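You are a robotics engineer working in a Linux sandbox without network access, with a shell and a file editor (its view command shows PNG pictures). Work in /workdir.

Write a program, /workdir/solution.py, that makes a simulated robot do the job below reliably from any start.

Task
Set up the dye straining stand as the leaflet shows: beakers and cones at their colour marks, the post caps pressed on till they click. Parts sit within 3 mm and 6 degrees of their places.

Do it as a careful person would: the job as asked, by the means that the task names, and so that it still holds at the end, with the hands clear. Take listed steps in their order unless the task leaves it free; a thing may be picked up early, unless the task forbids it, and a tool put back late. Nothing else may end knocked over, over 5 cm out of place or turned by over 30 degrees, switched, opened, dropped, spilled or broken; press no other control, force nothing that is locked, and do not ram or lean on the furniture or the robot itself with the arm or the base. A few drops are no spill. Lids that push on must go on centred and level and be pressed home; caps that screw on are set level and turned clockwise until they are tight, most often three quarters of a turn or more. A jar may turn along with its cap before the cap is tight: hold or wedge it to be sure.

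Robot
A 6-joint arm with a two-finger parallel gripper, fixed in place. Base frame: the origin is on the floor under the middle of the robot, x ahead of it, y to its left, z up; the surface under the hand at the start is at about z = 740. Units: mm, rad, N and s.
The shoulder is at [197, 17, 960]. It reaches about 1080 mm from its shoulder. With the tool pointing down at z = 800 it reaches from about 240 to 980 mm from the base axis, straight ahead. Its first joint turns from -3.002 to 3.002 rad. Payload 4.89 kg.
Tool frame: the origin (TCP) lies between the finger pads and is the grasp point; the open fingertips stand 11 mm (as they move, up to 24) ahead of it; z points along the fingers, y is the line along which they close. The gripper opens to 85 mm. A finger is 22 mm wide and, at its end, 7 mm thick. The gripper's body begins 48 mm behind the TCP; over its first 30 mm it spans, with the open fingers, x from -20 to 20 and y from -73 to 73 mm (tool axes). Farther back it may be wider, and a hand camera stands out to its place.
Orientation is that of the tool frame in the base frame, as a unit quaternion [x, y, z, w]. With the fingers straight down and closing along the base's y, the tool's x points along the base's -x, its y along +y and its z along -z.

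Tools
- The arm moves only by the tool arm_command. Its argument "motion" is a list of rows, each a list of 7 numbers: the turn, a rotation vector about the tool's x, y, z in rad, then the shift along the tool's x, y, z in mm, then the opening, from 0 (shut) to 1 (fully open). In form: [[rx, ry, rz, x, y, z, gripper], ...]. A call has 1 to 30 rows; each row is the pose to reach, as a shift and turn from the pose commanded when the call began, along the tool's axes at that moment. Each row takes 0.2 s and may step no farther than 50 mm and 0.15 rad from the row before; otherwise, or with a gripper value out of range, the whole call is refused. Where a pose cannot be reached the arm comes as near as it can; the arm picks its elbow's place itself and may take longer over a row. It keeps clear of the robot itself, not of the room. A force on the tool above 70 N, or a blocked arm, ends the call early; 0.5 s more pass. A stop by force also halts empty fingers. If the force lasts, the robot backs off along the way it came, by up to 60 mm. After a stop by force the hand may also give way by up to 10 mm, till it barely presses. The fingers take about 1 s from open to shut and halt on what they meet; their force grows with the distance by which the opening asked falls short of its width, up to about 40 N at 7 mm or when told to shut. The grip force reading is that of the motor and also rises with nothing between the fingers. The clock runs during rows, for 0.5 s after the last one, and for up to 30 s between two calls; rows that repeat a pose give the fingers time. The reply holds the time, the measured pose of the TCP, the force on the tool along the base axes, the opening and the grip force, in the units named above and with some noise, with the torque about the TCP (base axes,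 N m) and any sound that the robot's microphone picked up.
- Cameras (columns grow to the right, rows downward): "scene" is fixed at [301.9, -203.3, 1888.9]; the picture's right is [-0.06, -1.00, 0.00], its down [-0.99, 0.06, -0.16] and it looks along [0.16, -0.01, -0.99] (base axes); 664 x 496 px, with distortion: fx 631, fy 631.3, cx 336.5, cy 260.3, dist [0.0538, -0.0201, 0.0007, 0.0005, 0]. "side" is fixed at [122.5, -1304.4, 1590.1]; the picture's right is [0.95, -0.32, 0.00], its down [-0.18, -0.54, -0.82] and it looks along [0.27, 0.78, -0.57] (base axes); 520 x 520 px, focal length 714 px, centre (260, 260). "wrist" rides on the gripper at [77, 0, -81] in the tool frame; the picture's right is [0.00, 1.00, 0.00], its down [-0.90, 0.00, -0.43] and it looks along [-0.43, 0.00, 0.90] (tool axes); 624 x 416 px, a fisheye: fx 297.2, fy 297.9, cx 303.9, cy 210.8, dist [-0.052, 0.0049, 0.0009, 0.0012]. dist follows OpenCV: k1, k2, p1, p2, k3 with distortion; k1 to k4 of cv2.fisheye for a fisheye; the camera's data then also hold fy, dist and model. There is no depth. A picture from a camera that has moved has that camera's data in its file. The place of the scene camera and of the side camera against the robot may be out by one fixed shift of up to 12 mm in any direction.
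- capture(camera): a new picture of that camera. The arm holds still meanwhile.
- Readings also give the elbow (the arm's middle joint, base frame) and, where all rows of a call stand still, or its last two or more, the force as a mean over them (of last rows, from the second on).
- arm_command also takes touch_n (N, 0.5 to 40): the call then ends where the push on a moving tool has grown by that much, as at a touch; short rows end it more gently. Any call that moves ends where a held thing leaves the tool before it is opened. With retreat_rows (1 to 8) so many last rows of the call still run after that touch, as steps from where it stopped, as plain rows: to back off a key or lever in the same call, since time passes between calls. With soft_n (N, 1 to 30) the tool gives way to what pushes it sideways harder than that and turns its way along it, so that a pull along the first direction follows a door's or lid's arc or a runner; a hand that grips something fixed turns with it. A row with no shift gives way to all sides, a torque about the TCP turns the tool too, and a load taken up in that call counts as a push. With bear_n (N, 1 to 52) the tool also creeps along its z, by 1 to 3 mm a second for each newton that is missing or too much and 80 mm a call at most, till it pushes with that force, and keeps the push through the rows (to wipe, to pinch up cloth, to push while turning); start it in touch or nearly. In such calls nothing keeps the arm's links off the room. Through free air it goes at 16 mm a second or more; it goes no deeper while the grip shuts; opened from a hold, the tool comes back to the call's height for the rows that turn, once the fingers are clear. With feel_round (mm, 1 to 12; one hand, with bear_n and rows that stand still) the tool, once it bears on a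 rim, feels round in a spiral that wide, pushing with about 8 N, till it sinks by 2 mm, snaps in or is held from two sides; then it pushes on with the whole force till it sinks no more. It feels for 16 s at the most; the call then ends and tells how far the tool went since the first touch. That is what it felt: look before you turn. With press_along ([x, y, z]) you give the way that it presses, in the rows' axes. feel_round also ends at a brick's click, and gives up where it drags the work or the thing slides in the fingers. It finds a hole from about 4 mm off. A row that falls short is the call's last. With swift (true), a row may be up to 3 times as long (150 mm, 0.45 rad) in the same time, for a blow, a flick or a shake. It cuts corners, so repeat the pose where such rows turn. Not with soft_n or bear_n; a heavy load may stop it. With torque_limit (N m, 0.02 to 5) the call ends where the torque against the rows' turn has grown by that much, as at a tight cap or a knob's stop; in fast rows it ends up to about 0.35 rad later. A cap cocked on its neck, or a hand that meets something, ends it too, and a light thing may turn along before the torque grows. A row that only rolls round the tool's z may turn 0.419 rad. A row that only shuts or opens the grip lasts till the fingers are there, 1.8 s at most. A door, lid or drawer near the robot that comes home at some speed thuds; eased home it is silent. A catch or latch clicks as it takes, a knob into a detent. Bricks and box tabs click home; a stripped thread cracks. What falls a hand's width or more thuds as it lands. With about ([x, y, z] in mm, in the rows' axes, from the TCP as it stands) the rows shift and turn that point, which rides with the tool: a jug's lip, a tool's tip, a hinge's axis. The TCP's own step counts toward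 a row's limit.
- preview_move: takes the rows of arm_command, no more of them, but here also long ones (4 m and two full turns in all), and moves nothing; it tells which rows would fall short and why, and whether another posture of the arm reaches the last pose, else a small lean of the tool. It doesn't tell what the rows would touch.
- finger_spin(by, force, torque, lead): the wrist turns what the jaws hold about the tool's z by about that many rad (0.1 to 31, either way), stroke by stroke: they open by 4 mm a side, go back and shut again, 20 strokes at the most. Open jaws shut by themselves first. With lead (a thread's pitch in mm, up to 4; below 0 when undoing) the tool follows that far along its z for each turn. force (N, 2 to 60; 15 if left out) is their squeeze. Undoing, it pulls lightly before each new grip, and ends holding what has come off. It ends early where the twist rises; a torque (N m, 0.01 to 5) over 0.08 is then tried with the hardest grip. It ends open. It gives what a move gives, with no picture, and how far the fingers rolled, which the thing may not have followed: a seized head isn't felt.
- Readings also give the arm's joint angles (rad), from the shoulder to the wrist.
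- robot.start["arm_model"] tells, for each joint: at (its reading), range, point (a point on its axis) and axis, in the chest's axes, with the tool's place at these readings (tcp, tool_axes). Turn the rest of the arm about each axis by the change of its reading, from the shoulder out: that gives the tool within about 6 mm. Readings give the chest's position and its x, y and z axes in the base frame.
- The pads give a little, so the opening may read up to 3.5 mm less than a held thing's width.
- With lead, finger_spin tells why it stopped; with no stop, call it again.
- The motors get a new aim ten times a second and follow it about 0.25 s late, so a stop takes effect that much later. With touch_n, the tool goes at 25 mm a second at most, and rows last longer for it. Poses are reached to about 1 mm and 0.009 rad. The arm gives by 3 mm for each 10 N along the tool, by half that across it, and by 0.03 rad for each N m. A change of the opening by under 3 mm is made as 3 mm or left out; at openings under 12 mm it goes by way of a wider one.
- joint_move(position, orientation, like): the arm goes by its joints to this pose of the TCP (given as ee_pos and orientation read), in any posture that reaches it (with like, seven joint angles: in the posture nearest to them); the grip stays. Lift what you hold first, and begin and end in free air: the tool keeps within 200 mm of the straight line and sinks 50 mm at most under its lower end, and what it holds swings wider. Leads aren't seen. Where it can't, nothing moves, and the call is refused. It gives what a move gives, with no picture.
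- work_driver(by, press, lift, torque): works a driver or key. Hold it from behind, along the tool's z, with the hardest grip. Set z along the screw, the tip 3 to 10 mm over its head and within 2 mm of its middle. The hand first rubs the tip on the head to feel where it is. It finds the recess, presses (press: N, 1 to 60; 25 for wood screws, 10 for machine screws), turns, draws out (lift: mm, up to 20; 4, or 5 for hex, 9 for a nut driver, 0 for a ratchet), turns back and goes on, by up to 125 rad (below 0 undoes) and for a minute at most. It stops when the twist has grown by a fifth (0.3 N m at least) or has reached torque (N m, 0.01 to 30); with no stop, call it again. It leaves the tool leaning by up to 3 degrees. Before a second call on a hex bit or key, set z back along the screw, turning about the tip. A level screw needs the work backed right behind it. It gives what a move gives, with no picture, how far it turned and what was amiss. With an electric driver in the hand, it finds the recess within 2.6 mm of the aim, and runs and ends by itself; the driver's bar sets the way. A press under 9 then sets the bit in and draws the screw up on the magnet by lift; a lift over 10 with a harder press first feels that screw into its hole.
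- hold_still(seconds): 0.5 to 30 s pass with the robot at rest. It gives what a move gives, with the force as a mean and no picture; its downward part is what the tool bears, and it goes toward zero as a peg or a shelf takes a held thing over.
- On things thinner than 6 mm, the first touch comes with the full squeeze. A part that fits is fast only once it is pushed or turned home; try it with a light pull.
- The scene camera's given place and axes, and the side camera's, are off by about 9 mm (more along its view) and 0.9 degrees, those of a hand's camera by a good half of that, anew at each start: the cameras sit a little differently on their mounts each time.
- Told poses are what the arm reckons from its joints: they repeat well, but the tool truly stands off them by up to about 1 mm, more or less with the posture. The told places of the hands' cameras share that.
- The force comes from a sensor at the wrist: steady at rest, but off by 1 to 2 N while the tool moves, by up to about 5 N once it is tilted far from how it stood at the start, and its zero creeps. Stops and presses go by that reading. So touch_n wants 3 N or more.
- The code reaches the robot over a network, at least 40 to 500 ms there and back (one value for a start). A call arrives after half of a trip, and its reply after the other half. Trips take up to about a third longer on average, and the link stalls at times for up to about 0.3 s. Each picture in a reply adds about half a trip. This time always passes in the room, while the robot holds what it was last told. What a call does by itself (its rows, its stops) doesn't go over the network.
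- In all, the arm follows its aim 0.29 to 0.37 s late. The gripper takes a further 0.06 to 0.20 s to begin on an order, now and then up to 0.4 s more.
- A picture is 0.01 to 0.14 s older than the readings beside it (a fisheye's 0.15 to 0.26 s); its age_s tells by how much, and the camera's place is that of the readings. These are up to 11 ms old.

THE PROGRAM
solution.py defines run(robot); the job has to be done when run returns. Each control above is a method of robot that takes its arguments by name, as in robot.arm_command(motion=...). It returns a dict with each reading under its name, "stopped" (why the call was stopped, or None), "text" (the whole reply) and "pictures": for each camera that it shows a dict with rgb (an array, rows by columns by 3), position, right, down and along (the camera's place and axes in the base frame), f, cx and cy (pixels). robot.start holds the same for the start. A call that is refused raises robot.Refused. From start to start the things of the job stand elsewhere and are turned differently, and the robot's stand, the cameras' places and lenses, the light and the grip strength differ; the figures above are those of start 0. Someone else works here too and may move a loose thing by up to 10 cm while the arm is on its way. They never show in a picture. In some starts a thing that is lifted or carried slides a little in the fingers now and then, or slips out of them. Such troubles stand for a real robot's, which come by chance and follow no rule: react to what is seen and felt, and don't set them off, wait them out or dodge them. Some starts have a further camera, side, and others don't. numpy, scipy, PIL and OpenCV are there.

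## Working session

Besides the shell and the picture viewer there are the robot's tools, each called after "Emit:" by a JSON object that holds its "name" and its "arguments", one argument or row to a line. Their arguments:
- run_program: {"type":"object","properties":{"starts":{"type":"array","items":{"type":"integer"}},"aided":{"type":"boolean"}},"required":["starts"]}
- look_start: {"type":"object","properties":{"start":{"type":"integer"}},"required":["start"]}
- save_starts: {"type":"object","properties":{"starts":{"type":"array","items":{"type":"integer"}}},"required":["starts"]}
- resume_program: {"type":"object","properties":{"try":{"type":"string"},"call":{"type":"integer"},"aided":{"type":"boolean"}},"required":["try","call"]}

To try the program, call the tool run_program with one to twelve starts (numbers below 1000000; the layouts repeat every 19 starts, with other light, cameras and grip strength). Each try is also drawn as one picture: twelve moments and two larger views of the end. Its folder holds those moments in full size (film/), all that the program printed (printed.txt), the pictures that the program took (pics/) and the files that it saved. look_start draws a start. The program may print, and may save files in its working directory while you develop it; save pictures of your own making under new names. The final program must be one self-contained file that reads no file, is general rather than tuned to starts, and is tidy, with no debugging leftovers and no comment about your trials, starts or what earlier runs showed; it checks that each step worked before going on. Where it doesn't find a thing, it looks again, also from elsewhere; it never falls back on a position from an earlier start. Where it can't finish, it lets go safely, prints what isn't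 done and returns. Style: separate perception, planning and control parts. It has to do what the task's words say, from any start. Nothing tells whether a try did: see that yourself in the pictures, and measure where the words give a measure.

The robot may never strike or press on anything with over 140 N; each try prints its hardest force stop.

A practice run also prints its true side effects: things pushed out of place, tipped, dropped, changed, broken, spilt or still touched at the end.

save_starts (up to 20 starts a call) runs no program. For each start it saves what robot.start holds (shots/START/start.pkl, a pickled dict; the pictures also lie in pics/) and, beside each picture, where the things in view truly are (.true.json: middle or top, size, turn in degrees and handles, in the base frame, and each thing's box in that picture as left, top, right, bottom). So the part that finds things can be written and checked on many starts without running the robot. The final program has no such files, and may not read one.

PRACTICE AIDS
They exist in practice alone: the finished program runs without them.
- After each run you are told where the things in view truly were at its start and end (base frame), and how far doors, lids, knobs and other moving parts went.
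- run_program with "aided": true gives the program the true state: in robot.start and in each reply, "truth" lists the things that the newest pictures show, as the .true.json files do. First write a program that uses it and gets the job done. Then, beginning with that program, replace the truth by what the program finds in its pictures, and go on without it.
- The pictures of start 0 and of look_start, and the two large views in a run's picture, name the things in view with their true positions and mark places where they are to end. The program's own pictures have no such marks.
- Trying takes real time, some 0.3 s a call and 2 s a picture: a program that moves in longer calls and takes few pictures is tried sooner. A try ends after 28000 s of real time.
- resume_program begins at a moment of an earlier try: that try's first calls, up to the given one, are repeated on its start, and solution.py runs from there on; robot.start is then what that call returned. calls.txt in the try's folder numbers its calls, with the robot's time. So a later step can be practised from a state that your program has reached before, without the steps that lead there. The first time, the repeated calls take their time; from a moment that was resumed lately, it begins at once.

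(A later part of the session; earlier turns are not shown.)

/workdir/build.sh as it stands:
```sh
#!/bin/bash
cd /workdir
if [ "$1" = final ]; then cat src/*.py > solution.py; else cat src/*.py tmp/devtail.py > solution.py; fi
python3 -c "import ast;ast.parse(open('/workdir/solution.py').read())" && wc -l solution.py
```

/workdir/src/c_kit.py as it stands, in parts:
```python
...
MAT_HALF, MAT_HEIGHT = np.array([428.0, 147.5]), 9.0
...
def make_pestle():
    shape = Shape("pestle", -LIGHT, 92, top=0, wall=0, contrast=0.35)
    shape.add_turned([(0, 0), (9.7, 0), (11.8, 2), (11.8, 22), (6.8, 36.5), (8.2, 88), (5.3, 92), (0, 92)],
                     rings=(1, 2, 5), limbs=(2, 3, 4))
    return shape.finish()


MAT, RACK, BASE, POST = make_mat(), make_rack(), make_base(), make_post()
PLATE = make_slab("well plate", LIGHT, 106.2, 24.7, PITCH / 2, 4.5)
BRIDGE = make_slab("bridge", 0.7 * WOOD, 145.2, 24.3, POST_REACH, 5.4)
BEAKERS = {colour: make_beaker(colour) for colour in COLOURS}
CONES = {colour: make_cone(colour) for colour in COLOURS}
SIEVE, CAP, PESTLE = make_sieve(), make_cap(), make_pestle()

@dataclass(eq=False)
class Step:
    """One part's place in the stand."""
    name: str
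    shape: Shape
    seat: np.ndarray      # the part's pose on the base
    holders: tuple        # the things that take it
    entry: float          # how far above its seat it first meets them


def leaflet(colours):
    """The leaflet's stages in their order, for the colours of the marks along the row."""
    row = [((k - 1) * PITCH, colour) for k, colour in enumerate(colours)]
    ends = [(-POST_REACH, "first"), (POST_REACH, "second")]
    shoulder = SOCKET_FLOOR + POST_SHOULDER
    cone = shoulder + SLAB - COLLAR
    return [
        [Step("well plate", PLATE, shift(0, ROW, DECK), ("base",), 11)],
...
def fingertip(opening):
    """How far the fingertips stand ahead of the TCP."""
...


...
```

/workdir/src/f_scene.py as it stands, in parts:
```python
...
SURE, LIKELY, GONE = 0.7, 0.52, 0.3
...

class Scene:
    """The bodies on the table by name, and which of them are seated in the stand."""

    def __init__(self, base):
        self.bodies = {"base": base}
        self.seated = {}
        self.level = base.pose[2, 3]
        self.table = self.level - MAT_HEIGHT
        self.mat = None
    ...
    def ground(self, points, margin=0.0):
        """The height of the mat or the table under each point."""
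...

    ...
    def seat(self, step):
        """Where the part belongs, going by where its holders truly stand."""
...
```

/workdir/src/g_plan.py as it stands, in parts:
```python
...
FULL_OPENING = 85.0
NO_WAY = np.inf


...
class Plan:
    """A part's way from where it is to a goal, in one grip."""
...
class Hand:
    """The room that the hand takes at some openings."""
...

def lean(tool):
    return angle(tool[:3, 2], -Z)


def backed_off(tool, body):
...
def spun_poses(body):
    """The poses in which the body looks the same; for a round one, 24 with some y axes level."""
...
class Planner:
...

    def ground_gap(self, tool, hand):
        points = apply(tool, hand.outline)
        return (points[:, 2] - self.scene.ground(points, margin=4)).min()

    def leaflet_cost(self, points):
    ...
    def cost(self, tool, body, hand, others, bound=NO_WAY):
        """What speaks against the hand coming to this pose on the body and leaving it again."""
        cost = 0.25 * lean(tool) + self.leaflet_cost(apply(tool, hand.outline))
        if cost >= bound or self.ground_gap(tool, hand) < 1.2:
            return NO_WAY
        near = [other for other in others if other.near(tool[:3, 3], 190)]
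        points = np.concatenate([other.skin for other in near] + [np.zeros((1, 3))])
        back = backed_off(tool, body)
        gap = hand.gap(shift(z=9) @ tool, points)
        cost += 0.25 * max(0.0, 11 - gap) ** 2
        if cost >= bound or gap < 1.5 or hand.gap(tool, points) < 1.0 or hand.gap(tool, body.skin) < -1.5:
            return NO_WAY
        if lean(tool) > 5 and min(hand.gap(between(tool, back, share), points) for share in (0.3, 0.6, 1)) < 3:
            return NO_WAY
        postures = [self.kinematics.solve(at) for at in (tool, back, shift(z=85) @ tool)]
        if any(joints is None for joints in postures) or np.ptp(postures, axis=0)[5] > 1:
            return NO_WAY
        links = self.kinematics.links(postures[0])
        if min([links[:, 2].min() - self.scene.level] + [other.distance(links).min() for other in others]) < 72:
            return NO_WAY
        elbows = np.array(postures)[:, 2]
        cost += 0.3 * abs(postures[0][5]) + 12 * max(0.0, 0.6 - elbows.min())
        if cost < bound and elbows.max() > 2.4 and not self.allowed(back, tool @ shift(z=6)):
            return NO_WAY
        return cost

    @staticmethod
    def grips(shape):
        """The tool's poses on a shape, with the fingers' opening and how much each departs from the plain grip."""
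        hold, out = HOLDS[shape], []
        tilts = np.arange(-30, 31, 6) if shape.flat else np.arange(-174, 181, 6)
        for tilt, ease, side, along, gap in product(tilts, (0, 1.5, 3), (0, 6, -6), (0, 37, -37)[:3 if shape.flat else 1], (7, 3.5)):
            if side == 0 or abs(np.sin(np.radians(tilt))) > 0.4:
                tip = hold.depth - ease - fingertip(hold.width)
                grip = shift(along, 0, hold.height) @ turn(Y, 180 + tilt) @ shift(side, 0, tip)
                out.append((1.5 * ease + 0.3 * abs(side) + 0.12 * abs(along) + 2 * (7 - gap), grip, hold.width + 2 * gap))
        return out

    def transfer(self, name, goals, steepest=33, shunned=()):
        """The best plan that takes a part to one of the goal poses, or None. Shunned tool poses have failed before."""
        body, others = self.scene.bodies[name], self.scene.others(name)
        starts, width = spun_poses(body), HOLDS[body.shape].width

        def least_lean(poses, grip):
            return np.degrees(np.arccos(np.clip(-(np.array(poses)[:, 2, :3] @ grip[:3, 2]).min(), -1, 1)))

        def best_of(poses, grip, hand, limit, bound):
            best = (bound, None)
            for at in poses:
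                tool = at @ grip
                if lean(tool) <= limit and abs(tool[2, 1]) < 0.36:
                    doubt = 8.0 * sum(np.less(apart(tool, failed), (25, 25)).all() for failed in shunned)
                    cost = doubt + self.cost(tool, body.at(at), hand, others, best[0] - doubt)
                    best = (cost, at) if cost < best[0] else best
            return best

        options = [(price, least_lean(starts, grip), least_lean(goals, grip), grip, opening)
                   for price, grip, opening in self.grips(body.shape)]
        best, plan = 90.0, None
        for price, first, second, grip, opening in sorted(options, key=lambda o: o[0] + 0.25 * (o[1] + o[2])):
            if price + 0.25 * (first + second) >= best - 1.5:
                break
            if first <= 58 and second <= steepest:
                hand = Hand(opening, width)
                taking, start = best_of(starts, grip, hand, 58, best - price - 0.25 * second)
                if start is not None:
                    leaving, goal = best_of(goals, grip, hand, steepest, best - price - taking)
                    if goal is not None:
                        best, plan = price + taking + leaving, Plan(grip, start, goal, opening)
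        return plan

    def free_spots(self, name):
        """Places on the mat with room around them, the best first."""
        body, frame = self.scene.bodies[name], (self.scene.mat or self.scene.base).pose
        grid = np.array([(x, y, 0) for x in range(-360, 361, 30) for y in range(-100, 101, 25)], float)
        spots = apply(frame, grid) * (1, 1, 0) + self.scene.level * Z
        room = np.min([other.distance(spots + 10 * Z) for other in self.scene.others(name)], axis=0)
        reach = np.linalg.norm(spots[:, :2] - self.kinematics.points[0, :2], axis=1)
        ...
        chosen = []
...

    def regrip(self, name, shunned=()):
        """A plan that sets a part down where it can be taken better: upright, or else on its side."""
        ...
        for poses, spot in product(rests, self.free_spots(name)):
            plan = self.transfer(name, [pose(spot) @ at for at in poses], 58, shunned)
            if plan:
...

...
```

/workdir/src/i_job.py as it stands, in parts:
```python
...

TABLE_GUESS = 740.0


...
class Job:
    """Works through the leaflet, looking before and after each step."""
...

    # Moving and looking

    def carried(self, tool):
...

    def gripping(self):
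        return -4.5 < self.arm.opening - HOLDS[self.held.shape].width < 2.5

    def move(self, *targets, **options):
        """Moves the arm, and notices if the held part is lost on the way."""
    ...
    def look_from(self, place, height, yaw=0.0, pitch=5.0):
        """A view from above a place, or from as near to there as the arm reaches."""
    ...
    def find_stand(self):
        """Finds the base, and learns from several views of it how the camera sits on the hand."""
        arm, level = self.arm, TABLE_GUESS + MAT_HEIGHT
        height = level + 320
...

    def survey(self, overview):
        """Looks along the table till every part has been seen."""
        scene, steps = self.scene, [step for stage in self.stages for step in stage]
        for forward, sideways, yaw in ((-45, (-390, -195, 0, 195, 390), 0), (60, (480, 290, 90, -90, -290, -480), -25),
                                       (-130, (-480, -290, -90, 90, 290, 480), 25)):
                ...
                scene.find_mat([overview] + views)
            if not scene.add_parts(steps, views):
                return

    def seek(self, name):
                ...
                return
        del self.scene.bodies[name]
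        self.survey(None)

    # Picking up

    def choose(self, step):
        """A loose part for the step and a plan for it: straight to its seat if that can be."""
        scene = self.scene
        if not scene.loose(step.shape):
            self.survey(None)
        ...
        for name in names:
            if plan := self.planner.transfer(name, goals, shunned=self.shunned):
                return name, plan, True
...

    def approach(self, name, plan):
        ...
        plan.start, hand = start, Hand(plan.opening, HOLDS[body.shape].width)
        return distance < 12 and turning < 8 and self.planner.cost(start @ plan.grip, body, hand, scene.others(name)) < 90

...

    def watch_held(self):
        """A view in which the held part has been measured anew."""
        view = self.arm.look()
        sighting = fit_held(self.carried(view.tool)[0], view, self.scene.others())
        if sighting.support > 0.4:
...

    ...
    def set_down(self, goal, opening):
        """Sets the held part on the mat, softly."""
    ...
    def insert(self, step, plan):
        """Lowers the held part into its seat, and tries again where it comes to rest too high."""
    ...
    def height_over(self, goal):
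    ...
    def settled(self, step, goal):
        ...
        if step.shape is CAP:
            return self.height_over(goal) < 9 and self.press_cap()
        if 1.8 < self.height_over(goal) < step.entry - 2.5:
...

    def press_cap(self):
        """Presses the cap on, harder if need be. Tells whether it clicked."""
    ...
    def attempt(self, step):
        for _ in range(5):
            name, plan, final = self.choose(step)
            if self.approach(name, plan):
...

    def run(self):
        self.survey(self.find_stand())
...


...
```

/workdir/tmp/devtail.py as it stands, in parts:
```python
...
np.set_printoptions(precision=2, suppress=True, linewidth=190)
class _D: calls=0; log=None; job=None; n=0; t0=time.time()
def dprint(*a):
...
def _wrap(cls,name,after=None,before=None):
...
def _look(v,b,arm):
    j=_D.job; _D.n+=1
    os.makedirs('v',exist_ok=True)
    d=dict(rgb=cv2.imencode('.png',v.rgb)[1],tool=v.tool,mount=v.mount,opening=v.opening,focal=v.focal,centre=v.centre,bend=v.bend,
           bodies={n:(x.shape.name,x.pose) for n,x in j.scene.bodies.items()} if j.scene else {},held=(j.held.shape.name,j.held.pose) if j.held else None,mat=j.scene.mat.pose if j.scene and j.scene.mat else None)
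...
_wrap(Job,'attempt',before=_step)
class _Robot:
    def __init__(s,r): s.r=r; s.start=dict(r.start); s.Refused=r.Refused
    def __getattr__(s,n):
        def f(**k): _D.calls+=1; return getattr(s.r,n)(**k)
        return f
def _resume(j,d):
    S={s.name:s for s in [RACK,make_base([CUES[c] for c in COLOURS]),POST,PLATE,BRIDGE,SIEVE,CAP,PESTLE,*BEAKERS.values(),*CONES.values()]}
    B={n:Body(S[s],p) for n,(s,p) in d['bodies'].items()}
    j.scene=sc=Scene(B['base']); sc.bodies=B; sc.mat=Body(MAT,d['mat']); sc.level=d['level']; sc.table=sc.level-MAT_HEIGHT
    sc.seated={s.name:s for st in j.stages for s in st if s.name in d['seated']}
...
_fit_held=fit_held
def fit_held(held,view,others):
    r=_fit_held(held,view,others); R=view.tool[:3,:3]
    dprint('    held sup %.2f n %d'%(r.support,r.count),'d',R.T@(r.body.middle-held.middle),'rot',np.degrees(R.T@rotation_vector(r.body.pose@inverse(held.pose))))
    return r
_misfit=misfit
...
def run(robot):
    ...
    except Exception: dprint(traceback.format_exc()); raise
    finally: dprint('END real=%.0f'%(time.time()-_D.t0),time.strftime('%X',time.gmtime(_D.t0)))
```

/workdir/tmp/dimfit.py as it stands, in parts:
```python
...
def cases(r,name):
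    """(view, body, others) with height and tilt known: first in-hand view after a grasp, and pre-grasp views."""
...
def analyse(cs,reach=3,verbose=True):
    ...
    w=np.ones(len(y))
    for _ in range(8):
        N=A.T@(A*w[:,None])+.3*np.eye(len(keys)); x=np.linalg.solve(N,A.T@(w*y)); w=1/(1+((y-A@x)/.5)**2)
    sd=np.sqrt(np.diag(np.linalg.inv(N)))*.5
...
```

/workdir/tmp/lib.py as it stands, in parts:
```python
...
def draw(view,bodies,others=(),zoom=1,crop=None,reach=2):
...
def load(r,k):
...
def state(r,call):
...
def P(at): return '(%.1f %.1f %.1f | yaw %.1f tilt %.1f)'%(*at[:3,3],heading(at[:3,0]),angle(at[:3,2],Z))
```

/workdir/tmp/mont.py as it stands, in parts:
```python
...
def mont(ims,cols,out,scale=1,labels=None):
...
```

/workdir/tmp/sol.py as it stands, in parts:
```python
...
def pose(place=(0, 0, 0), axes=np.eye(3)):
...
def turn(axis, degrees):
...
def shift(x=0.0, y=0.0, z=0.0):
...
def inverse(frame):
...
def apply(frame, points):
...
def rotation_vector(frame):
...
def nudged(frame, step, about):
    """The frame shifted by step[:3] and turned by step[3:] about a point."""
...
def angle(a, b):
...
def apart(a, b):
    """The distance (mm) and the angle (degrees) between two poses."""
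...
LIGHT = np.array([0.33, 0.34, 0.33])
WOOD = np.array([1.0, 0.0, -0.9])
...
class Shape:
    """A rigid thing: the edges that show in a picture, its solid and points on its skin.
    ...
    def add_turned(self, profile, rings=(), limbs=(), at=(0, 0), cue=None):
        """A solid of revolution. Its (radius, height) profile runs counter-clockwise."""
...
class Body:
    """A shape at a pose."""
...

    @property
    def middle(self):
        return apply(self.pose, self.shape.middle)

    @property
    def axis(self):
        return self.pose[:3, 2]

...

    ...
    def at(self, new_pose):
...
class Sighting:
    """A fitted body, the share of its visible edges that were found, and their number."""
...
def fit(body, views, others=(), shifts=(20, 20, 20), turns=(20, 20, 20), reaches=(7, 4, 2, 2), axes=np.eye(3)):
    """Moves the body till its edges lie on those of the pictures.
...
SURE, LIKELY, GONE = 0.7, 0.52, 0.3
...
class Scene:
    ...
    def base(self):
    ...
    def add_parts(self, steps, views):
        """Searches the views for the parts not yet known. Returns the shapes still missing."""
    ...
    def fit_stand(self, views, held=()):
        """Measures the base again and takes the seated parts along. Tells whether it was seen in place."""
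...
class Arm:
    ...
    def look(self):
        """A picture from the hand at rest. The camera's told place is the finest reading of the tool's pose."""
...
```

View /workdir/tmp/a.png

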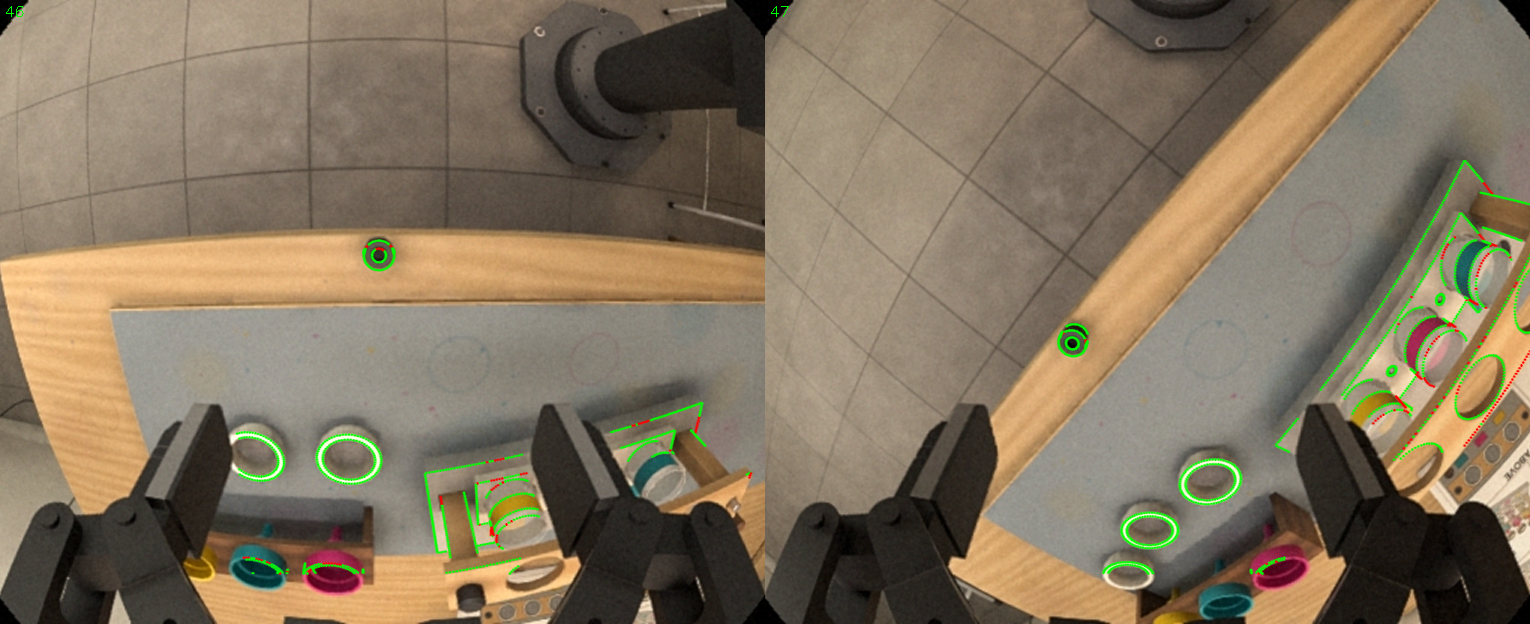

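```bash
cd /workdir && ls shots | head -30; ls shots/8/pics; python3 -c "
import json;d=json.load(open('shots/8/pics/000_scene.true.json'));print(type(d));print(json.dumps(d)[:2500])"; cat tmp/truth.py
```

```text
0
1
10
11
12
13
14
15
16
17
18
2
3
4
5
6
7
8
9
000_scene.json
000_scene.png
000_scene.true.json
000_side.json
000_side.png
000_side.true.json
000_wrist.json
000_wrist.png
000_wrist.true.json
<class 'dict'>
{"time_s": 0.0, "things": [{"name": "stand base", "centre": [532.0, -378.0, 765.0], "size": [300.0, 120.0, 33.0], "yaw": 100.0, "tilt": 0, "foot_top_z": [749.0, 782.0], "box": [269, 231, 450, 325]}, {"name": "well plate", "centre": [377.0, -16.0, 755.0], "size": [212.0, 58.0, 12.0], "yaw": -93.0, "tilt": 0, "foot_top_z": [749.0, 761.0], "box": [72, 258, 198, 333]}, {"name": "bridge", "centre": [391.0, -391.0, 755.0], "size": [290.0, 58.0, 12.0], "yaw": -90.0, "tilt": 0, "foot_top_z": [749.0, 761.0], "box": [256, 313, 429, 401]}, {"name": "square post", "centre": [593.0, -9.0, 816.0], "size": [22.0, 22.0, 134.0], "yaw": -90.0, "tilt": 0, "foot_top_z": [749.0, 883.0], "box": [158, 152, 190, 194]}, {"name": "square post", "centre": [594.0, -89.0, 816.0], "size": [22.0, 22.0, 134.0], "yaw": -90.0, "tilt": 0, "foot_top_z": [749.0, 883.0], "box": [202, 165, 230, 207]}, {"name": "yellow beaker", "centre": [489.0, -87.0, 778.0], "size": [48.0, 48.0, 58.0], "yaw": -90.0, "tilt": 0, "foot_top_z": [749.0, 807.0], "box": [178, 227, 212, 263]}, {"name": "yellow filter cone", "centre": [594.0, -768.0, 789.0], "size": [56.0, 56.0, 69.0], "yaw": -90.0, "tilt": 0, "foot_top_z": [755.0, 824.0], "box": [582, 289, 622, 325]}, {"name": "mesh sieve", "centre": [483.0, -602.0, 759.0], "size": [56.0, 56.0, 21.0], "yaw": -90.0, "tilt": 0, "foot_top_z": [749.0, 770.0], "box": [461, 327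, 495, 362]}, {"name": "pink beaker", "centre": [517.0, -157.0, 778.0], "size": [48.0, 48.0, 58.0], "yaw": -118.0, "tilt": 0, "foot_top_z": [749.0, 807.0], "box": [222, 224, 254, 261]}, {"name": "pink filter cone", "centre": [593.0, -620.0, 789.0], "size": [56.0, 56.0, 69.0], "yaw": -90.0, "tilt": 0, "foot_top_z": [755.0, 824.0], "box": [493, 262, 531, 297]}, {"name": "mesh sieve", "centre": [483.0, -688.0, 759.0], "size": [56.0, 56.0, 21.0], "yaw": -90.0, "tilt": 0, "foot_top_z": [749.0, 770.0], "box": [510, 343, 547, 378]}, {"name": "teal beaker", "centre": [473.0, -22.0, 778.0], "size": [48.0, 48.0, 58.0], "yaw": 1.0, "tilt": 0, "foot_top_z": [749.0, 807.0], "box": [139, 224, 175, 260]}, {"name": "teal filter cone", "centre": [593.0, -694.0, 789.0], "size": [56.0, 56.0, 69.0], "yaw": -90.0, "tilt": 0, "foot_top_z": [755.0, 824.0], "box": [537, 275, 576, 312]}, {"name": "mesh sieve", "centre": [518.0, -766.0, 759.0], "size": [56.0, 56.0, 21.0], "yaw": -97.0, "tilt": 0, "foot_top_z": [749.0, 770.0], "box": [561, 339, 598, 374]}, {"name": "pestle", "centre": [606.0, -129.0, 795.0], "size": [24.0, 24.0
import json,pickle,glob,numpy as np
def truth(i):
    out=[]
    for c in ['scene','side','wrist']:
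        try: th=json.load(open(f'/workdir/shots/{i}/pics/000_{c}.true.json'))['things']
        except FileNotFoundError: continue
        for t in th:
            if not any(o['name']==t['name'] and o['centre']==t['centre'] for o in out): out.append(t)
    return out
```

```bash
cd /workdir/tmp && grep -A14 "STEP yellow cone" ../runs/010_start12/dev.txt | grep look; grep -A14 "STEP pink cone" ../runs/010_start14/dev.txt | grep look; cat > t12.py <<'EOF'
from dimfit import *
cs=sum([cases(r,'cone') for r in '010_start0,010_start12,010_start14'.split(',')],[])
for tag in ('pre','hand'):
    print(tag,end=' '); analyse([c for c in cs if c[3]==tag])
ims=[]
for v,b,oth,tag in cs[:2]+cs[8:10]:
    b=fit(b,[v],oth,(3,3,.01),(.01,.01,.01)).body
    h=60 if tag=='pre' else 100
    ims+= [cv2.resize(draw(v,bs,oth,4,(b.middle+15*Z,h)),(420,420),interpolation=cv2.INTER_AREA) for bs in ([b],[])]
mont(ims,4,'/workdir/tmp/a.png',1)
EOF
python3 t12.py
```

```text
   look 48 t=371 aim-view [ 1.23 -0.48  0.51] 0.24
   look 49 t=385 aim-view [0.23 0.15 0.25] 0.23
   look 50 t=387 aim-view [0.12 0.12 0.11] 0.10
   look 51 t=388 aim-view [-0.51 -0.47 -0.05] 0.34
   look 52 t=374 aim-view [0.19 0.1  0.52] 0.32
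   look 53 t=386 aim-view [-1.18 -0.15 -0.54] 0.48
   look 54 t=387 aim-view [-0.4  -0.34 -0.1 ] 0.36
pre 9 views; med res 0.20 limb,36 -0.27(0.10,n18); limb,54 +0.03(0.07,n180); r,20.4,55.0 +0.10(0.05,n309); z,20.4,55.0 +0.22(0.35,n309); r,25.0,69.0 +0.11(0.06,n557); z,25.0,69.0 -0.43(0.32,n557); r,28.1,69.0 +0.18(0.06,n629); z,28.1,69.0 +0.39(0.32,n629)
hand 9 views; med res 0.52 r,20.4,55.0 -0.86(0.07,n260); z,20.4,55.0 +0.67(0.26,n260); r,25.0,69.0 -0.19(0.06,n390); z,25.0,69.0 -0.69(0.22,n390); r,28.1,52.5 -1.92(0.14,n131); z,28.1,52.5 -4.23(0.39,n131); r,28.1,69.0 -0.26(0.07,n331); z,28.1,69.0 +0.04(0.22,n331)
```

View /workdir/tmp/a.png

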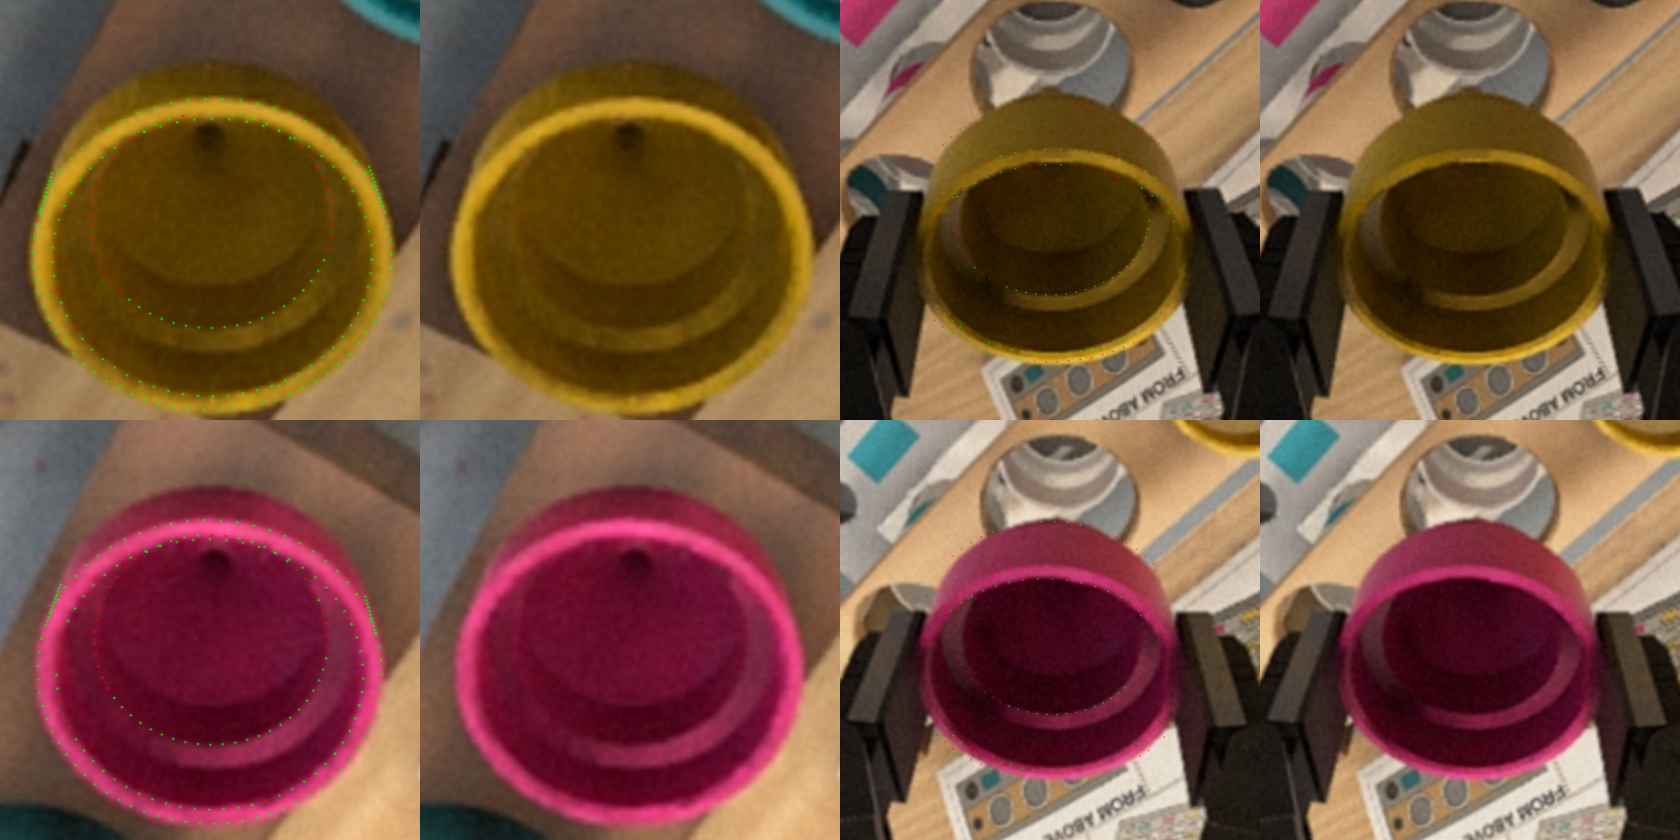

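```bash
cd /workdir/tmp && cat > t12.py <<'EOF'
from dimfit import *
cs=sum([cases(r,'cone') for r in '010_start0,010_start12,010_start14'.split(',')],[])
cs=[c for c in cs if c[3]=='hand']
print([c[0].opening for c in cs])
for sx in (1,1.015,1.03,1.045):
  for sy in (.93,.945,.96,.975):
    out=[]
    for v,b,oth,tag in cs:
        fr=pose(b.middle,v.tool[:3,:3]); S=fr@np.diag([sx,sy,1,1])@inverse(fr)
        q=b.at(S@b.pose)
        s=fit(q,[v],oth,(3,.3,1.5),(.3,3,.3),(6,3,2),v.tool[:3,:3]); R=v.tool[:3,:3]
        out.append([s.support,*R.T@(s.body.middle-q.middle),np.degrees(R.T@rotation_vector(s.body.pose@inverse(q.pose)))[1]])
    print(sx,sy,np.mean(out,0),np.std(out,0))
EOF
python3 t12.py
```

```text
[52.9, 52.4, 52.9, 52.9, 53.2, 53.2, 53.1, 53.1, 53.1]
1 0.93 [ 0.62  0.77 -0.08 -0.77 -0.16] [0.04 0.63 0.07 0.5  0.42]
1 0.945 [ 0.63  0.07 -0.11 -0.03 -0.47] [0.04 0.64 0.07 0.56 0.42]
1 0.96 [ 0.62 -0.57 -0.14  0.67 -0.69] [0.04 0.54 0.1  0.4  0.45]
1 0.975 [ 0.61 -1.07 -0.18  1.28 -0.75] [0.03 0.57 0.12 0.3  0.48]
1.015 0.93 [ 0.61  0.68 -0.06 -0.4   0.43] [0.03 0.67 0.05 0.56 0.47]
1.015 0.945 [ 0.62  0.07 -0.1   0.26  0.16] [0.03 0.68 0.07 0.65 0.45]
1.015 0.96 [ 0.62 -0.62 -0.14  1.   -0.12] [0.04 0.63 0.07 0.62 0.44]
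1.015 0.975 [ 0.61 -1.1  -0.17  1.57 -0.2 ] [0.04 0.53 0.1  0.46 0.46]
1.03 0.93 [ 0.59  0.67 -0.04 -0.11  1.  ] [0.03 0.65 0.05 0.53 0.58]
1.03 0.945 [ 0.61  0.03 -0.08  0.58  0.74] [0.03 0.66 0.06 0.66 0.5 ]
1.03 0.96 [ 0.62 -0.69 -0.11  1.34  0.4 ] [0.03 0.66 0.07 0.69 0.46]
1.03 0.975 [ 0.61 -1.19 -0.16  1.92  0.28] [0.04 0.6  0.1  0.61 0.48]
1.045 0.93 [ 0.57  0.83 -0.04 -0.    1.59] [0.03 0.48 0.05 0.58 0.52]
1.045 0.945 [ 0.59  0.23 -0.07  0.67  1.36] [0.03 0.52 0.06 0.71 0.47]
1.045 0.96 [ 0.6  -0.55 -0.11  1.49  1.  ] [0.03 0.62 0.07 0.75 0.42]
1.045 0.975 [ 0.6  -1.15 -0.15  2.15  0.8 ] [0.05 0.62 0.09 0.72 0.46]
```

```bash
cd /workdir && python3 - <<'EOF'
import re
def sub(path, old, new):
    s=open(path).read(); assert s.count(old)==1,(path,old[:60],s.count(old)); open(path,'w').write(s.replace(old,new))
def between(path, a, b, new):
    s=open(path).read(); i=s.index(a); j=s.index(b,i) if b else len(s); open(path,'w').write(s[:i]+new+s[j:])

sub('src/c_kit.py','''    shape = Shape("pestle", -LIGHT, 92, top=0, wall=0, contrast=0.35)
    shape.add_turned([(0, 0), (9.7, 0), (11.8, 2), (11.8, 22), (6.8, 36.5), (8.2, 88), (5.3, 92), (0, 92)],
                     rings=(1, 2, 5), limbs=(2, 3, 4))''','''    shape = Shape("pestle", 1.3 * WOOD, 92, top=-1, wall=-1, contrast=0.35)
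    shape.add_turned([(0, 0), (9.7, 0), (11.8, 2.5), (11.8, 22), (6.8, 36.5), (8, 82), (8.8, 85), (8.8, 88.5),
                      (5.6, 92), (0, 92)], rings=(1, 2, 7), limbs=(2, 3, 4))''')

between('src/f_scene.py','def fit_held(','class Scene:','''def fit_held(held, view, others, squash, fresh):
    """Where the held part is. Unless it is freshly taken, it may have slid along the pads or swung between them.

    Squash is the share of its width that the grip leaves to it.
    """
    axes, pivot = view.tool[:3, :3], apply(view.tool, (fingertip(view.opening) - 6) * Z)
    seen = held.at(view.tool @ np.diag([1, squash, 1, 1]) @ inverse(view.tool) @ held.pose)
    best = steady = fit(seen, [view], others, (2, 0.3, 0.02), (0.3, 0.02, 0.3), (5, 3, 2), axes)
    crept = abs((steady.body.middle - seen.middle) @ axes[:, 0])
    if steady.support < LIKELY or crept > (3 if fresh else 0.6):
        lead = -0.02
        for drop, swing in product((0, 5, -4, 10), (0, 10, -10)):
            start = seen.at(nudged(seen.pose, np.concatenate([-drop * Z, np.radians(swing) * axes[:, 1]]), pivot))
            sighting = fit(start, [view], others, (3, 0.3, 1.5), (0.3, 3, 0.3), (10, 6, 3, 2), axes)
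            if sighting.support > best.support + lead:
                best = sighting
            if best.support > SURE:
                break
            lead = 0.06
    return Sighting(held.at(best.body.pose @ inverse(seen.pose) @ held.pose), best.support, best.count)


''')

between('src/g_plan.py','@dataclass\nclass Hold:','@dataclass\nclass Plan:','''@dataclass
class Hold:
    """How a shape is taken."""
    width: float            # between the pads
    height: float           # of the grip on the shape
    depth: float            # how far the tips reach past that
    steepest: float = 33    # the most that the tool may lean as it seats the part
    soft: bool = False      # whether it gives in the grip


HOLDS = {PLATE: Hold(58, 6, 3.5), BRIDGE: Hold(58, 6, 3.5), POST: Hold(22, 86, 10), SIEVE: Hold(56.2, 16.5, 4.5),
         CAP: Hold(22, 8.5, 5.5, steepest=15), PESTLE: Hold(17.6, 78, 9),
         **{shape: Hold(48, 44, 10) for shape in BEAKERS.values()},
         **{shape: Hold(56.2, 61, 5.5, soft=True) for shape in CONES.values()}}


''')
sub('src/g_plan.py','''def lean(tool):
    return angle(tool[:3, 2], -Z)
''','''def lean(tool):
    """How far the fingers point off straight down, for one pose or many."""
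    return np.degrees(np.arccos(np.clip(-tool[..., 2, 2], -1, 1)))
''')
sub('src/g_plan.py','''    def ground_gap(self, tool, hand):
        points = apply(tool, hand.outline)
        return (points[:, 2] - self.scene.ground(points, margin=4)).min()
''','''    def off_ground(self, tools, hand):
        """At which of the poses the hand keeps above the mat and the table."""
        points = hand.outline @ tools[:, :3, :3].transpose(0, 2, 1) + tools[:, None, :3, 3]
        return (points[..., 2] - self.scene.ground(points, margin=4)).min(axis=1) > 1.2
''')
sub('src/g_plan.py','''        if cost >= bound or self.ground_gap(tool, hand) < 1.2:
            return NO_WAY
''','''        if cost >= bound:
            return NO_WAY
''')
between('src/g_plan.py','    @staticmethod\n    def grips(shape):','    def free_spots(','''    @staticmethod
    def grips(shape):
        """The tool's poses on a shape, each with the fingers' opening and a price for departing from the plain grip."""
        hold, out = HOLDS[shape], []
        tilts = np.arange(-30, 31, 6) if shape.flat else np.arange(-174, 181, 6)
        eases = np.arange(0, hold.depth + 0.6, 1.5)[:5]
        for tilt, ease, along in product(tilts, eases, (0, 37, -37) if shape.flat else (0,)):
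            for side in (0, 2, -2, 4, -4, 6, -6) if abs(np.sin(np.radians(tilt))) > 0.4 else (0,):
                tip = hold.depth - ease - fingertip(hold.width)
                grip = shift(along, 0, hold.height) @ turn(Y, 180 + tilt) @ shift(side, 0, tip)
                price = 1.5 * ease + 0.3 * abs(side) + 0.12 * abs(along)
                out += [(price + 2 * (7 - gap), grip, hold.width + 2 * gap) for gap in (7, 3.5)]
        return out

    def transfer(self, name, goals, steepest, shunned):
        """The best plan that takes a part to one of the goal poses, or None. Shunned tool poses have failed before."""
        body, others = self.scene.bodies[name], self.scene.others(name)
        starts, goals = np.array(spun_poses(body)), np.array(goals)

        def usable(poses, grip, hand, limit):
            tools = poses @ grip
            keep = (lean(tools) <= limit) & (np.abs(tools[:, 2, 1]) < 0.36)
            return poses[keep][self.off_ground(tools[keep], hand)]

        def best_of(poses, grip, hand, bound):
            best = (bound, None)
            for at in poses:
                tool = at @ grip
                doubt = 8.0 * sum(np.less(apart(tool, failed), (25, 25)).all() for failed in shunned)
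                cost = doubt + self.cost(tool, body.at(at), hand, others, best[0] - doubt)
                best = (cost, at) if cost < best[0] else best
            return best

        options = [(price, lean(starts @ grip).min(), lean(goals @ grip).min(), grip, opening)
                   for price, grip, opening in self.grips(body.shape)]
        hands = {opening: Hand(opening, HOLDS[body.shape].width) for opening in {option[4] for option in options}}
        best, plan = DEAREST, None
        for price, first, second, grip, opening in sorted(options, key=lambda o: o[0] + 0.25 * (o[1] + o[2])):
            if price + 0.25 * (first + second) >= best - 1.5:
                break
            if first > STEEPEST or second > steepest:
                continue
            hand = hands[opening]
            firsts, seconds = usable(starts, grip, hand, STEEPEST), usable(goals, grip, hand, steepest)
            if len(firsts) and len(seconds):
                taking, start = best_of(firsts, grip, hand, best - price - 0.25 * second)
                if start is not None:
                    leaving, goal = best_of(seconds, grip, hand, best - price - taking)
                    if goal is not None:
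                        best, plan = price + taking + leaving, Plan(grip, start, goal, opening)
        return plan

''')
sub('src/g_plan.py','NO_WAY = np.inf\n','STEEPEST = 58.0                 # degrees that the tool may lean\nDEAREST, NO_WAY = 90.0, np.inf  # the highest cost of a plan worth trying, and that of one that can\'t be\n')
sub('src/g_plan.py','for at in poses], 58, shunned)','for at in poses], STEEPEST, shunned)')
sub('src/g_plan.py','def regrip(self, name, shunned=()):','def regrip(self, name, shunned):')

p='src/i_job.py'
sub(p,'''        return -4.5 < self.arm.opening - HOLDS[self.held.shape].width < 2.5''','''        return -5.5 < self.arm.opening - HOLDS[self.held.shape].width < 2.5''')
sub(p,'self.planner.transfer(name, goals, shunned=self.shunned)','self.planner.transfer(name, goals, HOLDS[step.shape].steepest, self.shunned)')
sub(p,'''        return distance < 12 and turning < 8 and self.planner.cost(start @ plan.grip, body, hand, scene.others(name)) < 90''',
'''        cost = self.planner.cost(start @ plan.grip, body, hand, scene.others(name))
        return distance < 12 and turning < 8 and cost < DEAREST''')
sub(p,'''                del self.scene.bodies[name]
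                return
            self.held = None''','''                del self.scene.bodies[name]
                self.watch_held(fresh=True)
                return
            self.held = None''')
sub(p,'''    def watch_held(self):
        """A view in which the held part has been measured anew."""
        view = self.arm.look()
        sighting = fit_held(self.carried(view.tool)[0], view, self.scene.others())''','''    def watch_held(self, fresh=False):
        """A view in which the held part has been measured anew."""
        view, hold = self.arm.look(), HOLDS[self.held.shape]
        squash = min(self.arm.opening / hold.width, 1) if hold.soft else 1
        sighting = fit_held(self.carried(view.tool)[0], view, self.scene.others(), squash, fresh)''')
sub(p,'return self.height_over(goal) < 9 and self.press_cap()','return self.height_over(goal) < 10 and self.press_cap()')

t='tmp/devtail.py'
sub(t,'''def fit_held(held,view,others):
    r=_fit_held(held,view,others); R=view.tool[:3,:3]
    dprint('    held sup %.2f n %d'%(r.support,r.count),'d',R.T@(r.body.middle-held.middle),'rot',np.degrees(R.T@rotation_vector(r.body.pose@inverse(held.pose))))
''','''def fit_held(held,view,others,*a):
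    r=_fit_held(held,view,others,*a); R=view.tool[:3,:3]
    dprint('    held sup %.2f n %d'%(r.support,r.count),'d',R.T@(r.body.middle-held.middle),'rot',np.degrees(R.T@rotation_vector(r.body.pose@inverse(held.pose))),'FRESH' if a[1] else '')
    if _D.truth:
        t=min(_D.truth,key=lambda t:np.linalg.norm(t['centre']-r.body.middle))
        dprint('    TRUE',t['name'],'in tool',apply(inverse(view.tool),t['centre']),'err',R.T@(r.body.middle-t['centre']),'tilt',t['tilt'],'est %.1f'%angle(r.body.axis,Z))
''')
sub(t,'class _D: calls=0;','class _D: truth=None; calls=0;')
sub(t,'''        def f(**k): _D.calls+=1; return getattr(s.r,n)(**k)
''','''        def f(**k):
            _D.calls+=1; r=getattr(s.r,n)(**k)
            if n=='capture' and r.get('truth'):
                t=r['truth']; _D.truth=t['things'] if isinstance(t,dict) else t
            return r
''')
sub(t,"d=dict(rgb=","d=dict(truth=_D.truth,rgb=")
sub(t,"    finally: dprint('END","    finally: dprint('TRUTH',[(t['name'],t['foot_top_z']) for t in _D.truth or []]); dprint('END")
EOF
./build.sh; cd tmp; cat > t11.py <<'EOF'
from lib import *
sc,pl,steps,d=state('010_start8',169)
name='loose cap 0'
st=steps['second cap']
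for k in range(3):
    t=time.time(); goals=spun_poses(Body(st.shape,sc.seat(st)))
    p=pl.transfer(name,goals,15,()); fin=bool(p)
    p=p or pl.regrip(name,())
    print(fin,P(p.start),P(p.goal),'lean %.0f %.0f'%(lean(p.start@p.grip),lean(p.goal@p.grip)),'tip in part',apply(p.grip,fingertip(22)*Z),p.opening,'tool z',(p.start@p.grip)[:3,2],(p.goal@p.grip)[:3,2],'%.1fs'%(time.time()-t))
    sc.bodies[name]=sc.bodies[name].at(p.goal)
EOF
python3 t11.py; python3 - <<'EOF'
import sys; sys.path.insert(0,'/workdir/tmp')
from lib import *
ims=[]
for r,ks in (('010_start14',(73,74,75)),):
  for k in ks:
    v,B,H=load(r,k); oth=list(B.values())
    if H is None: H=B['loose pestle 0']; oth.remove(H); s=fit(H,[v],oth,(3,3,.1),(.1,.1,.1))
    else:
        if k==74: rel=inverse(v.tool)@H.pose
        H=H.at(v.tool@rel); s=fit_held(H,v,oth,1,k==74); print(s.support,v.tool[:3,:3].T@(s.body.middle-H.middle),apart(s.body.pose,H.pose)); rel=inverse(v.tool)@s.body.pose
    print(s.support); ims.append(draw(v,[s.body],oth,3,(s.body.middle,80)))
mont(ims,3,'/workdir/tmp/a.png',1)
EOF
```

```text
1830 solution.py
False (308.3 -574.7 757.5 | yaw 105.0 tilt 180.0) (464.6 -22.2 759.3 | yaw -60.0 tilt 90.0) lean 42 48 tip in part [0.67 0.   9.24] 36 tool z [-0.17  0.65 -0.74] [ 0.37 -0.64 -0.67] 1.2s
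False (464.6 -22.2 759.3 | yaw -107.8 tilt 90.0) (469.1 -30.0 748.5 | yaw -45.0 tilt 0.0) lean 48 42 tip in part [-0.33  0.    8.87] 36 tool z [-0.37  0.64 -0.67] [ 0.47 -0.47 -0.74] 0.7s
True (469.1 -30.0 748.5 | yaw -30.0 tilt 0.0) (493.4 -254.4 876.6 | yaw -30.0 tilt 0.1) lean 0 0 tip in part [0. 0. 3.] 36 tool z [ 0. -0. -1.] [-0. -0. -1.] 0.5s
0.9494410006080914
0.7977549126322201 [0.45 0.03 0.  ] (np.float64(0.49214580410641606), np.float64(0.19832312345212572))
0.7977549126322201
0.7289476259257234 [-0.11 -0.14  0.  ] (np.float64(0.20066570026657368), np.float64(0.03899930221848962))
0.7289476259257234
```

View /workdir/tmp/a.png

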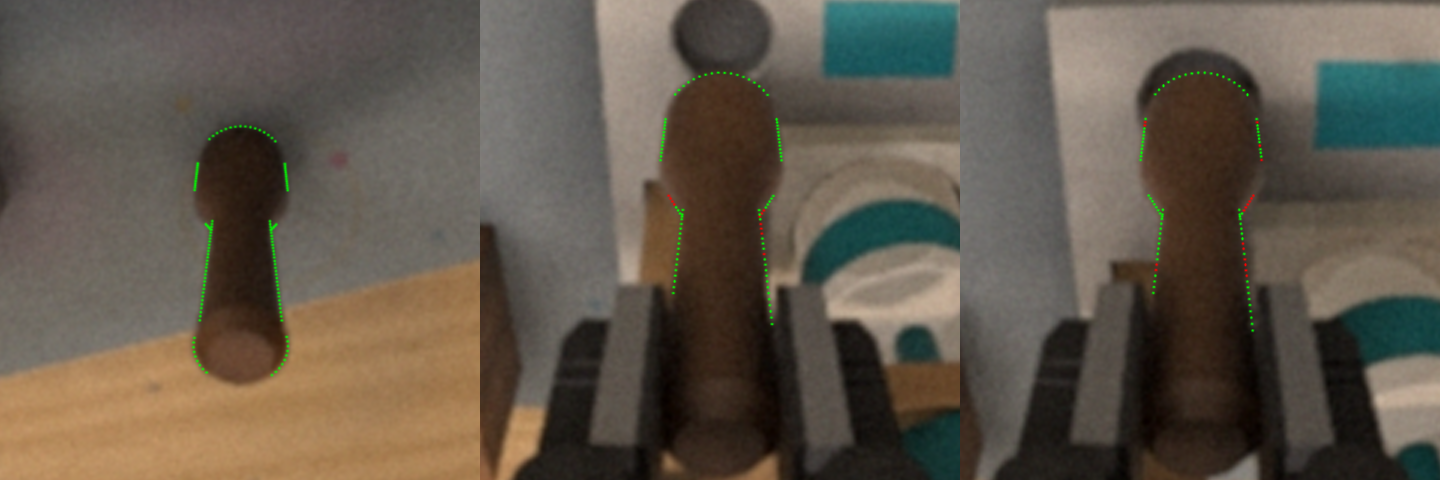

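```bash
cd /workdir && cat > tmp/ed.py <<'EOF'
def sub(path, old, new):
    s=open('/workdir/'+path).read(); assert s.count(old)==1,(path,old[:60],s.count(old)); open('/workdir/'+path,'w').write(s.replace(old,new))
def span(path, a, b, new):
    s=open('/workdir/'+path).read(); i=s.index(a); j=s.index(b,i) if b else len(s); open('/workdir/'+path,'w').write(s[:i]+new+s[j:])
EOF
cd tmp && python3 - <<'EOF'
from ed import *
sub('src/c_kit.py','rings=(1, 2, 7), limbs=(2, 3, 4))','rings=(1, 2, 7, 8), limbs=(2, 3, 4))')
p='src/i_job.py'
span(p,'    def run(self):',None,'''    def put_back(self):
        """Frees the hand of a part that could not be seated."""
        while self.held:
            try:
                self.set_down(self.origin.start, self.origin.opening)
            except Setback as setback:
                print(f"Setback: {setback}.")

    def undone(self, steps):
        return [step for step in steps if self.scene is None or step.name not in self.scene.seated]

    def build(self):
        """Goes through the stages in their order. Tells whether all of them got done."""
        for stage in self.stages:
            for step in stage * TRIES:
                if self.undone([step]):
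                    try:
                        self.attempt(step)
                    except Setback as setback:
                        print(f"Setback: {setback}.")
                        self.put_back()
            if self.undone(stage):
                return False
        return True

    def inspect(self):
        """Looks the whole stand over and strikes off the parts that have left their seats."""
        scene = self.scene
        views = [self.look_from(apply(scene.base.pose, (x, 0, 0)), 270) for x in (-90, 90)]
        scene.fit_stand(views)
        for name in list(scene.seated):
            sighting = fit(scene.bodies[name], views, scene.others(name), (1, 1, 1), (0.5, 0.5, 1), (3, 2))
            if sighting.count > 40 and sighting.support < GONE:
                print(f"Setback: the {name} is no longer seen in its place.")
                del scene.bodies[name], scene.seated[name]

    def run(self):
        try:
            self.survey(self.find_stand())
            for _ in range(TRIES):
                if not self.undone(self.steps) or not self.build():
                    break
                self.inspect()
        except (Setback, self.arm.robot.Refused) as trouble:
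            print(f"Gave up: {trouble}.")
            self.put_back()
        self.arm.move(shift(z=60) @ self.arm.aim)
        undone = ", ".join(step.name for step in self.undone(self.steps))
        print(f"Not done: {undone}." if undone else "The stand is set up.")


def run(robot):
    Job(robot).run()
''')
sub(p,'TABLE_GUESS = 740.0\n','TABLE_HEIGHT = 740.0    # as the robot\'s description gives it, roughly\nTRIES = 4\n')
sub(p,'TABLE_GUESS + MAT_HEIGHT','TABLE_HEIGHT + MAT_HEIGHT')
sub(p,'''    # Moving and looking
''','''    @property
    def steps(self):
        return [step for stage in self.stages for step in stage]

    # Moving and looking
''')
sub(p,'''        scene, steps = self.scene, [step for stage in self.stages for step in stage]
''','''        scene = self.scene
''')
sub(p,'scene.add_parts(steps, views)','scene.add_parts(self.steps, views)')
sub(p,'for _ in range(5):\n            name, plan, final','for _ in range(8):\n            name, plan, final')
t='tmp/devtail.py'
sub(t,"class _Robot:","""def _insp(r,b,j):
    for n in j.scene.seated:
        s=fit(j.scene.bodies[n],_D.views[-2:],j.scene.others(n),(1,1,1),(.5,.5,1),(3,2)); dprint('  inspect',n,'%.2f'%s.support,s.count)
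_wrap(Job,'inspect',_insp)
class _Robot:""")
sub(t,"j=_D.job; _D.n+=1","j=_D.job; _D.n+=1; _D.views=_D.views[-1:]+[v]")
sub(t,"class _D: truth=None;","class _D: views=[]; truth=None;")
EOF
cd .. && ./build.sh
```

```text
1874 solution.py
```

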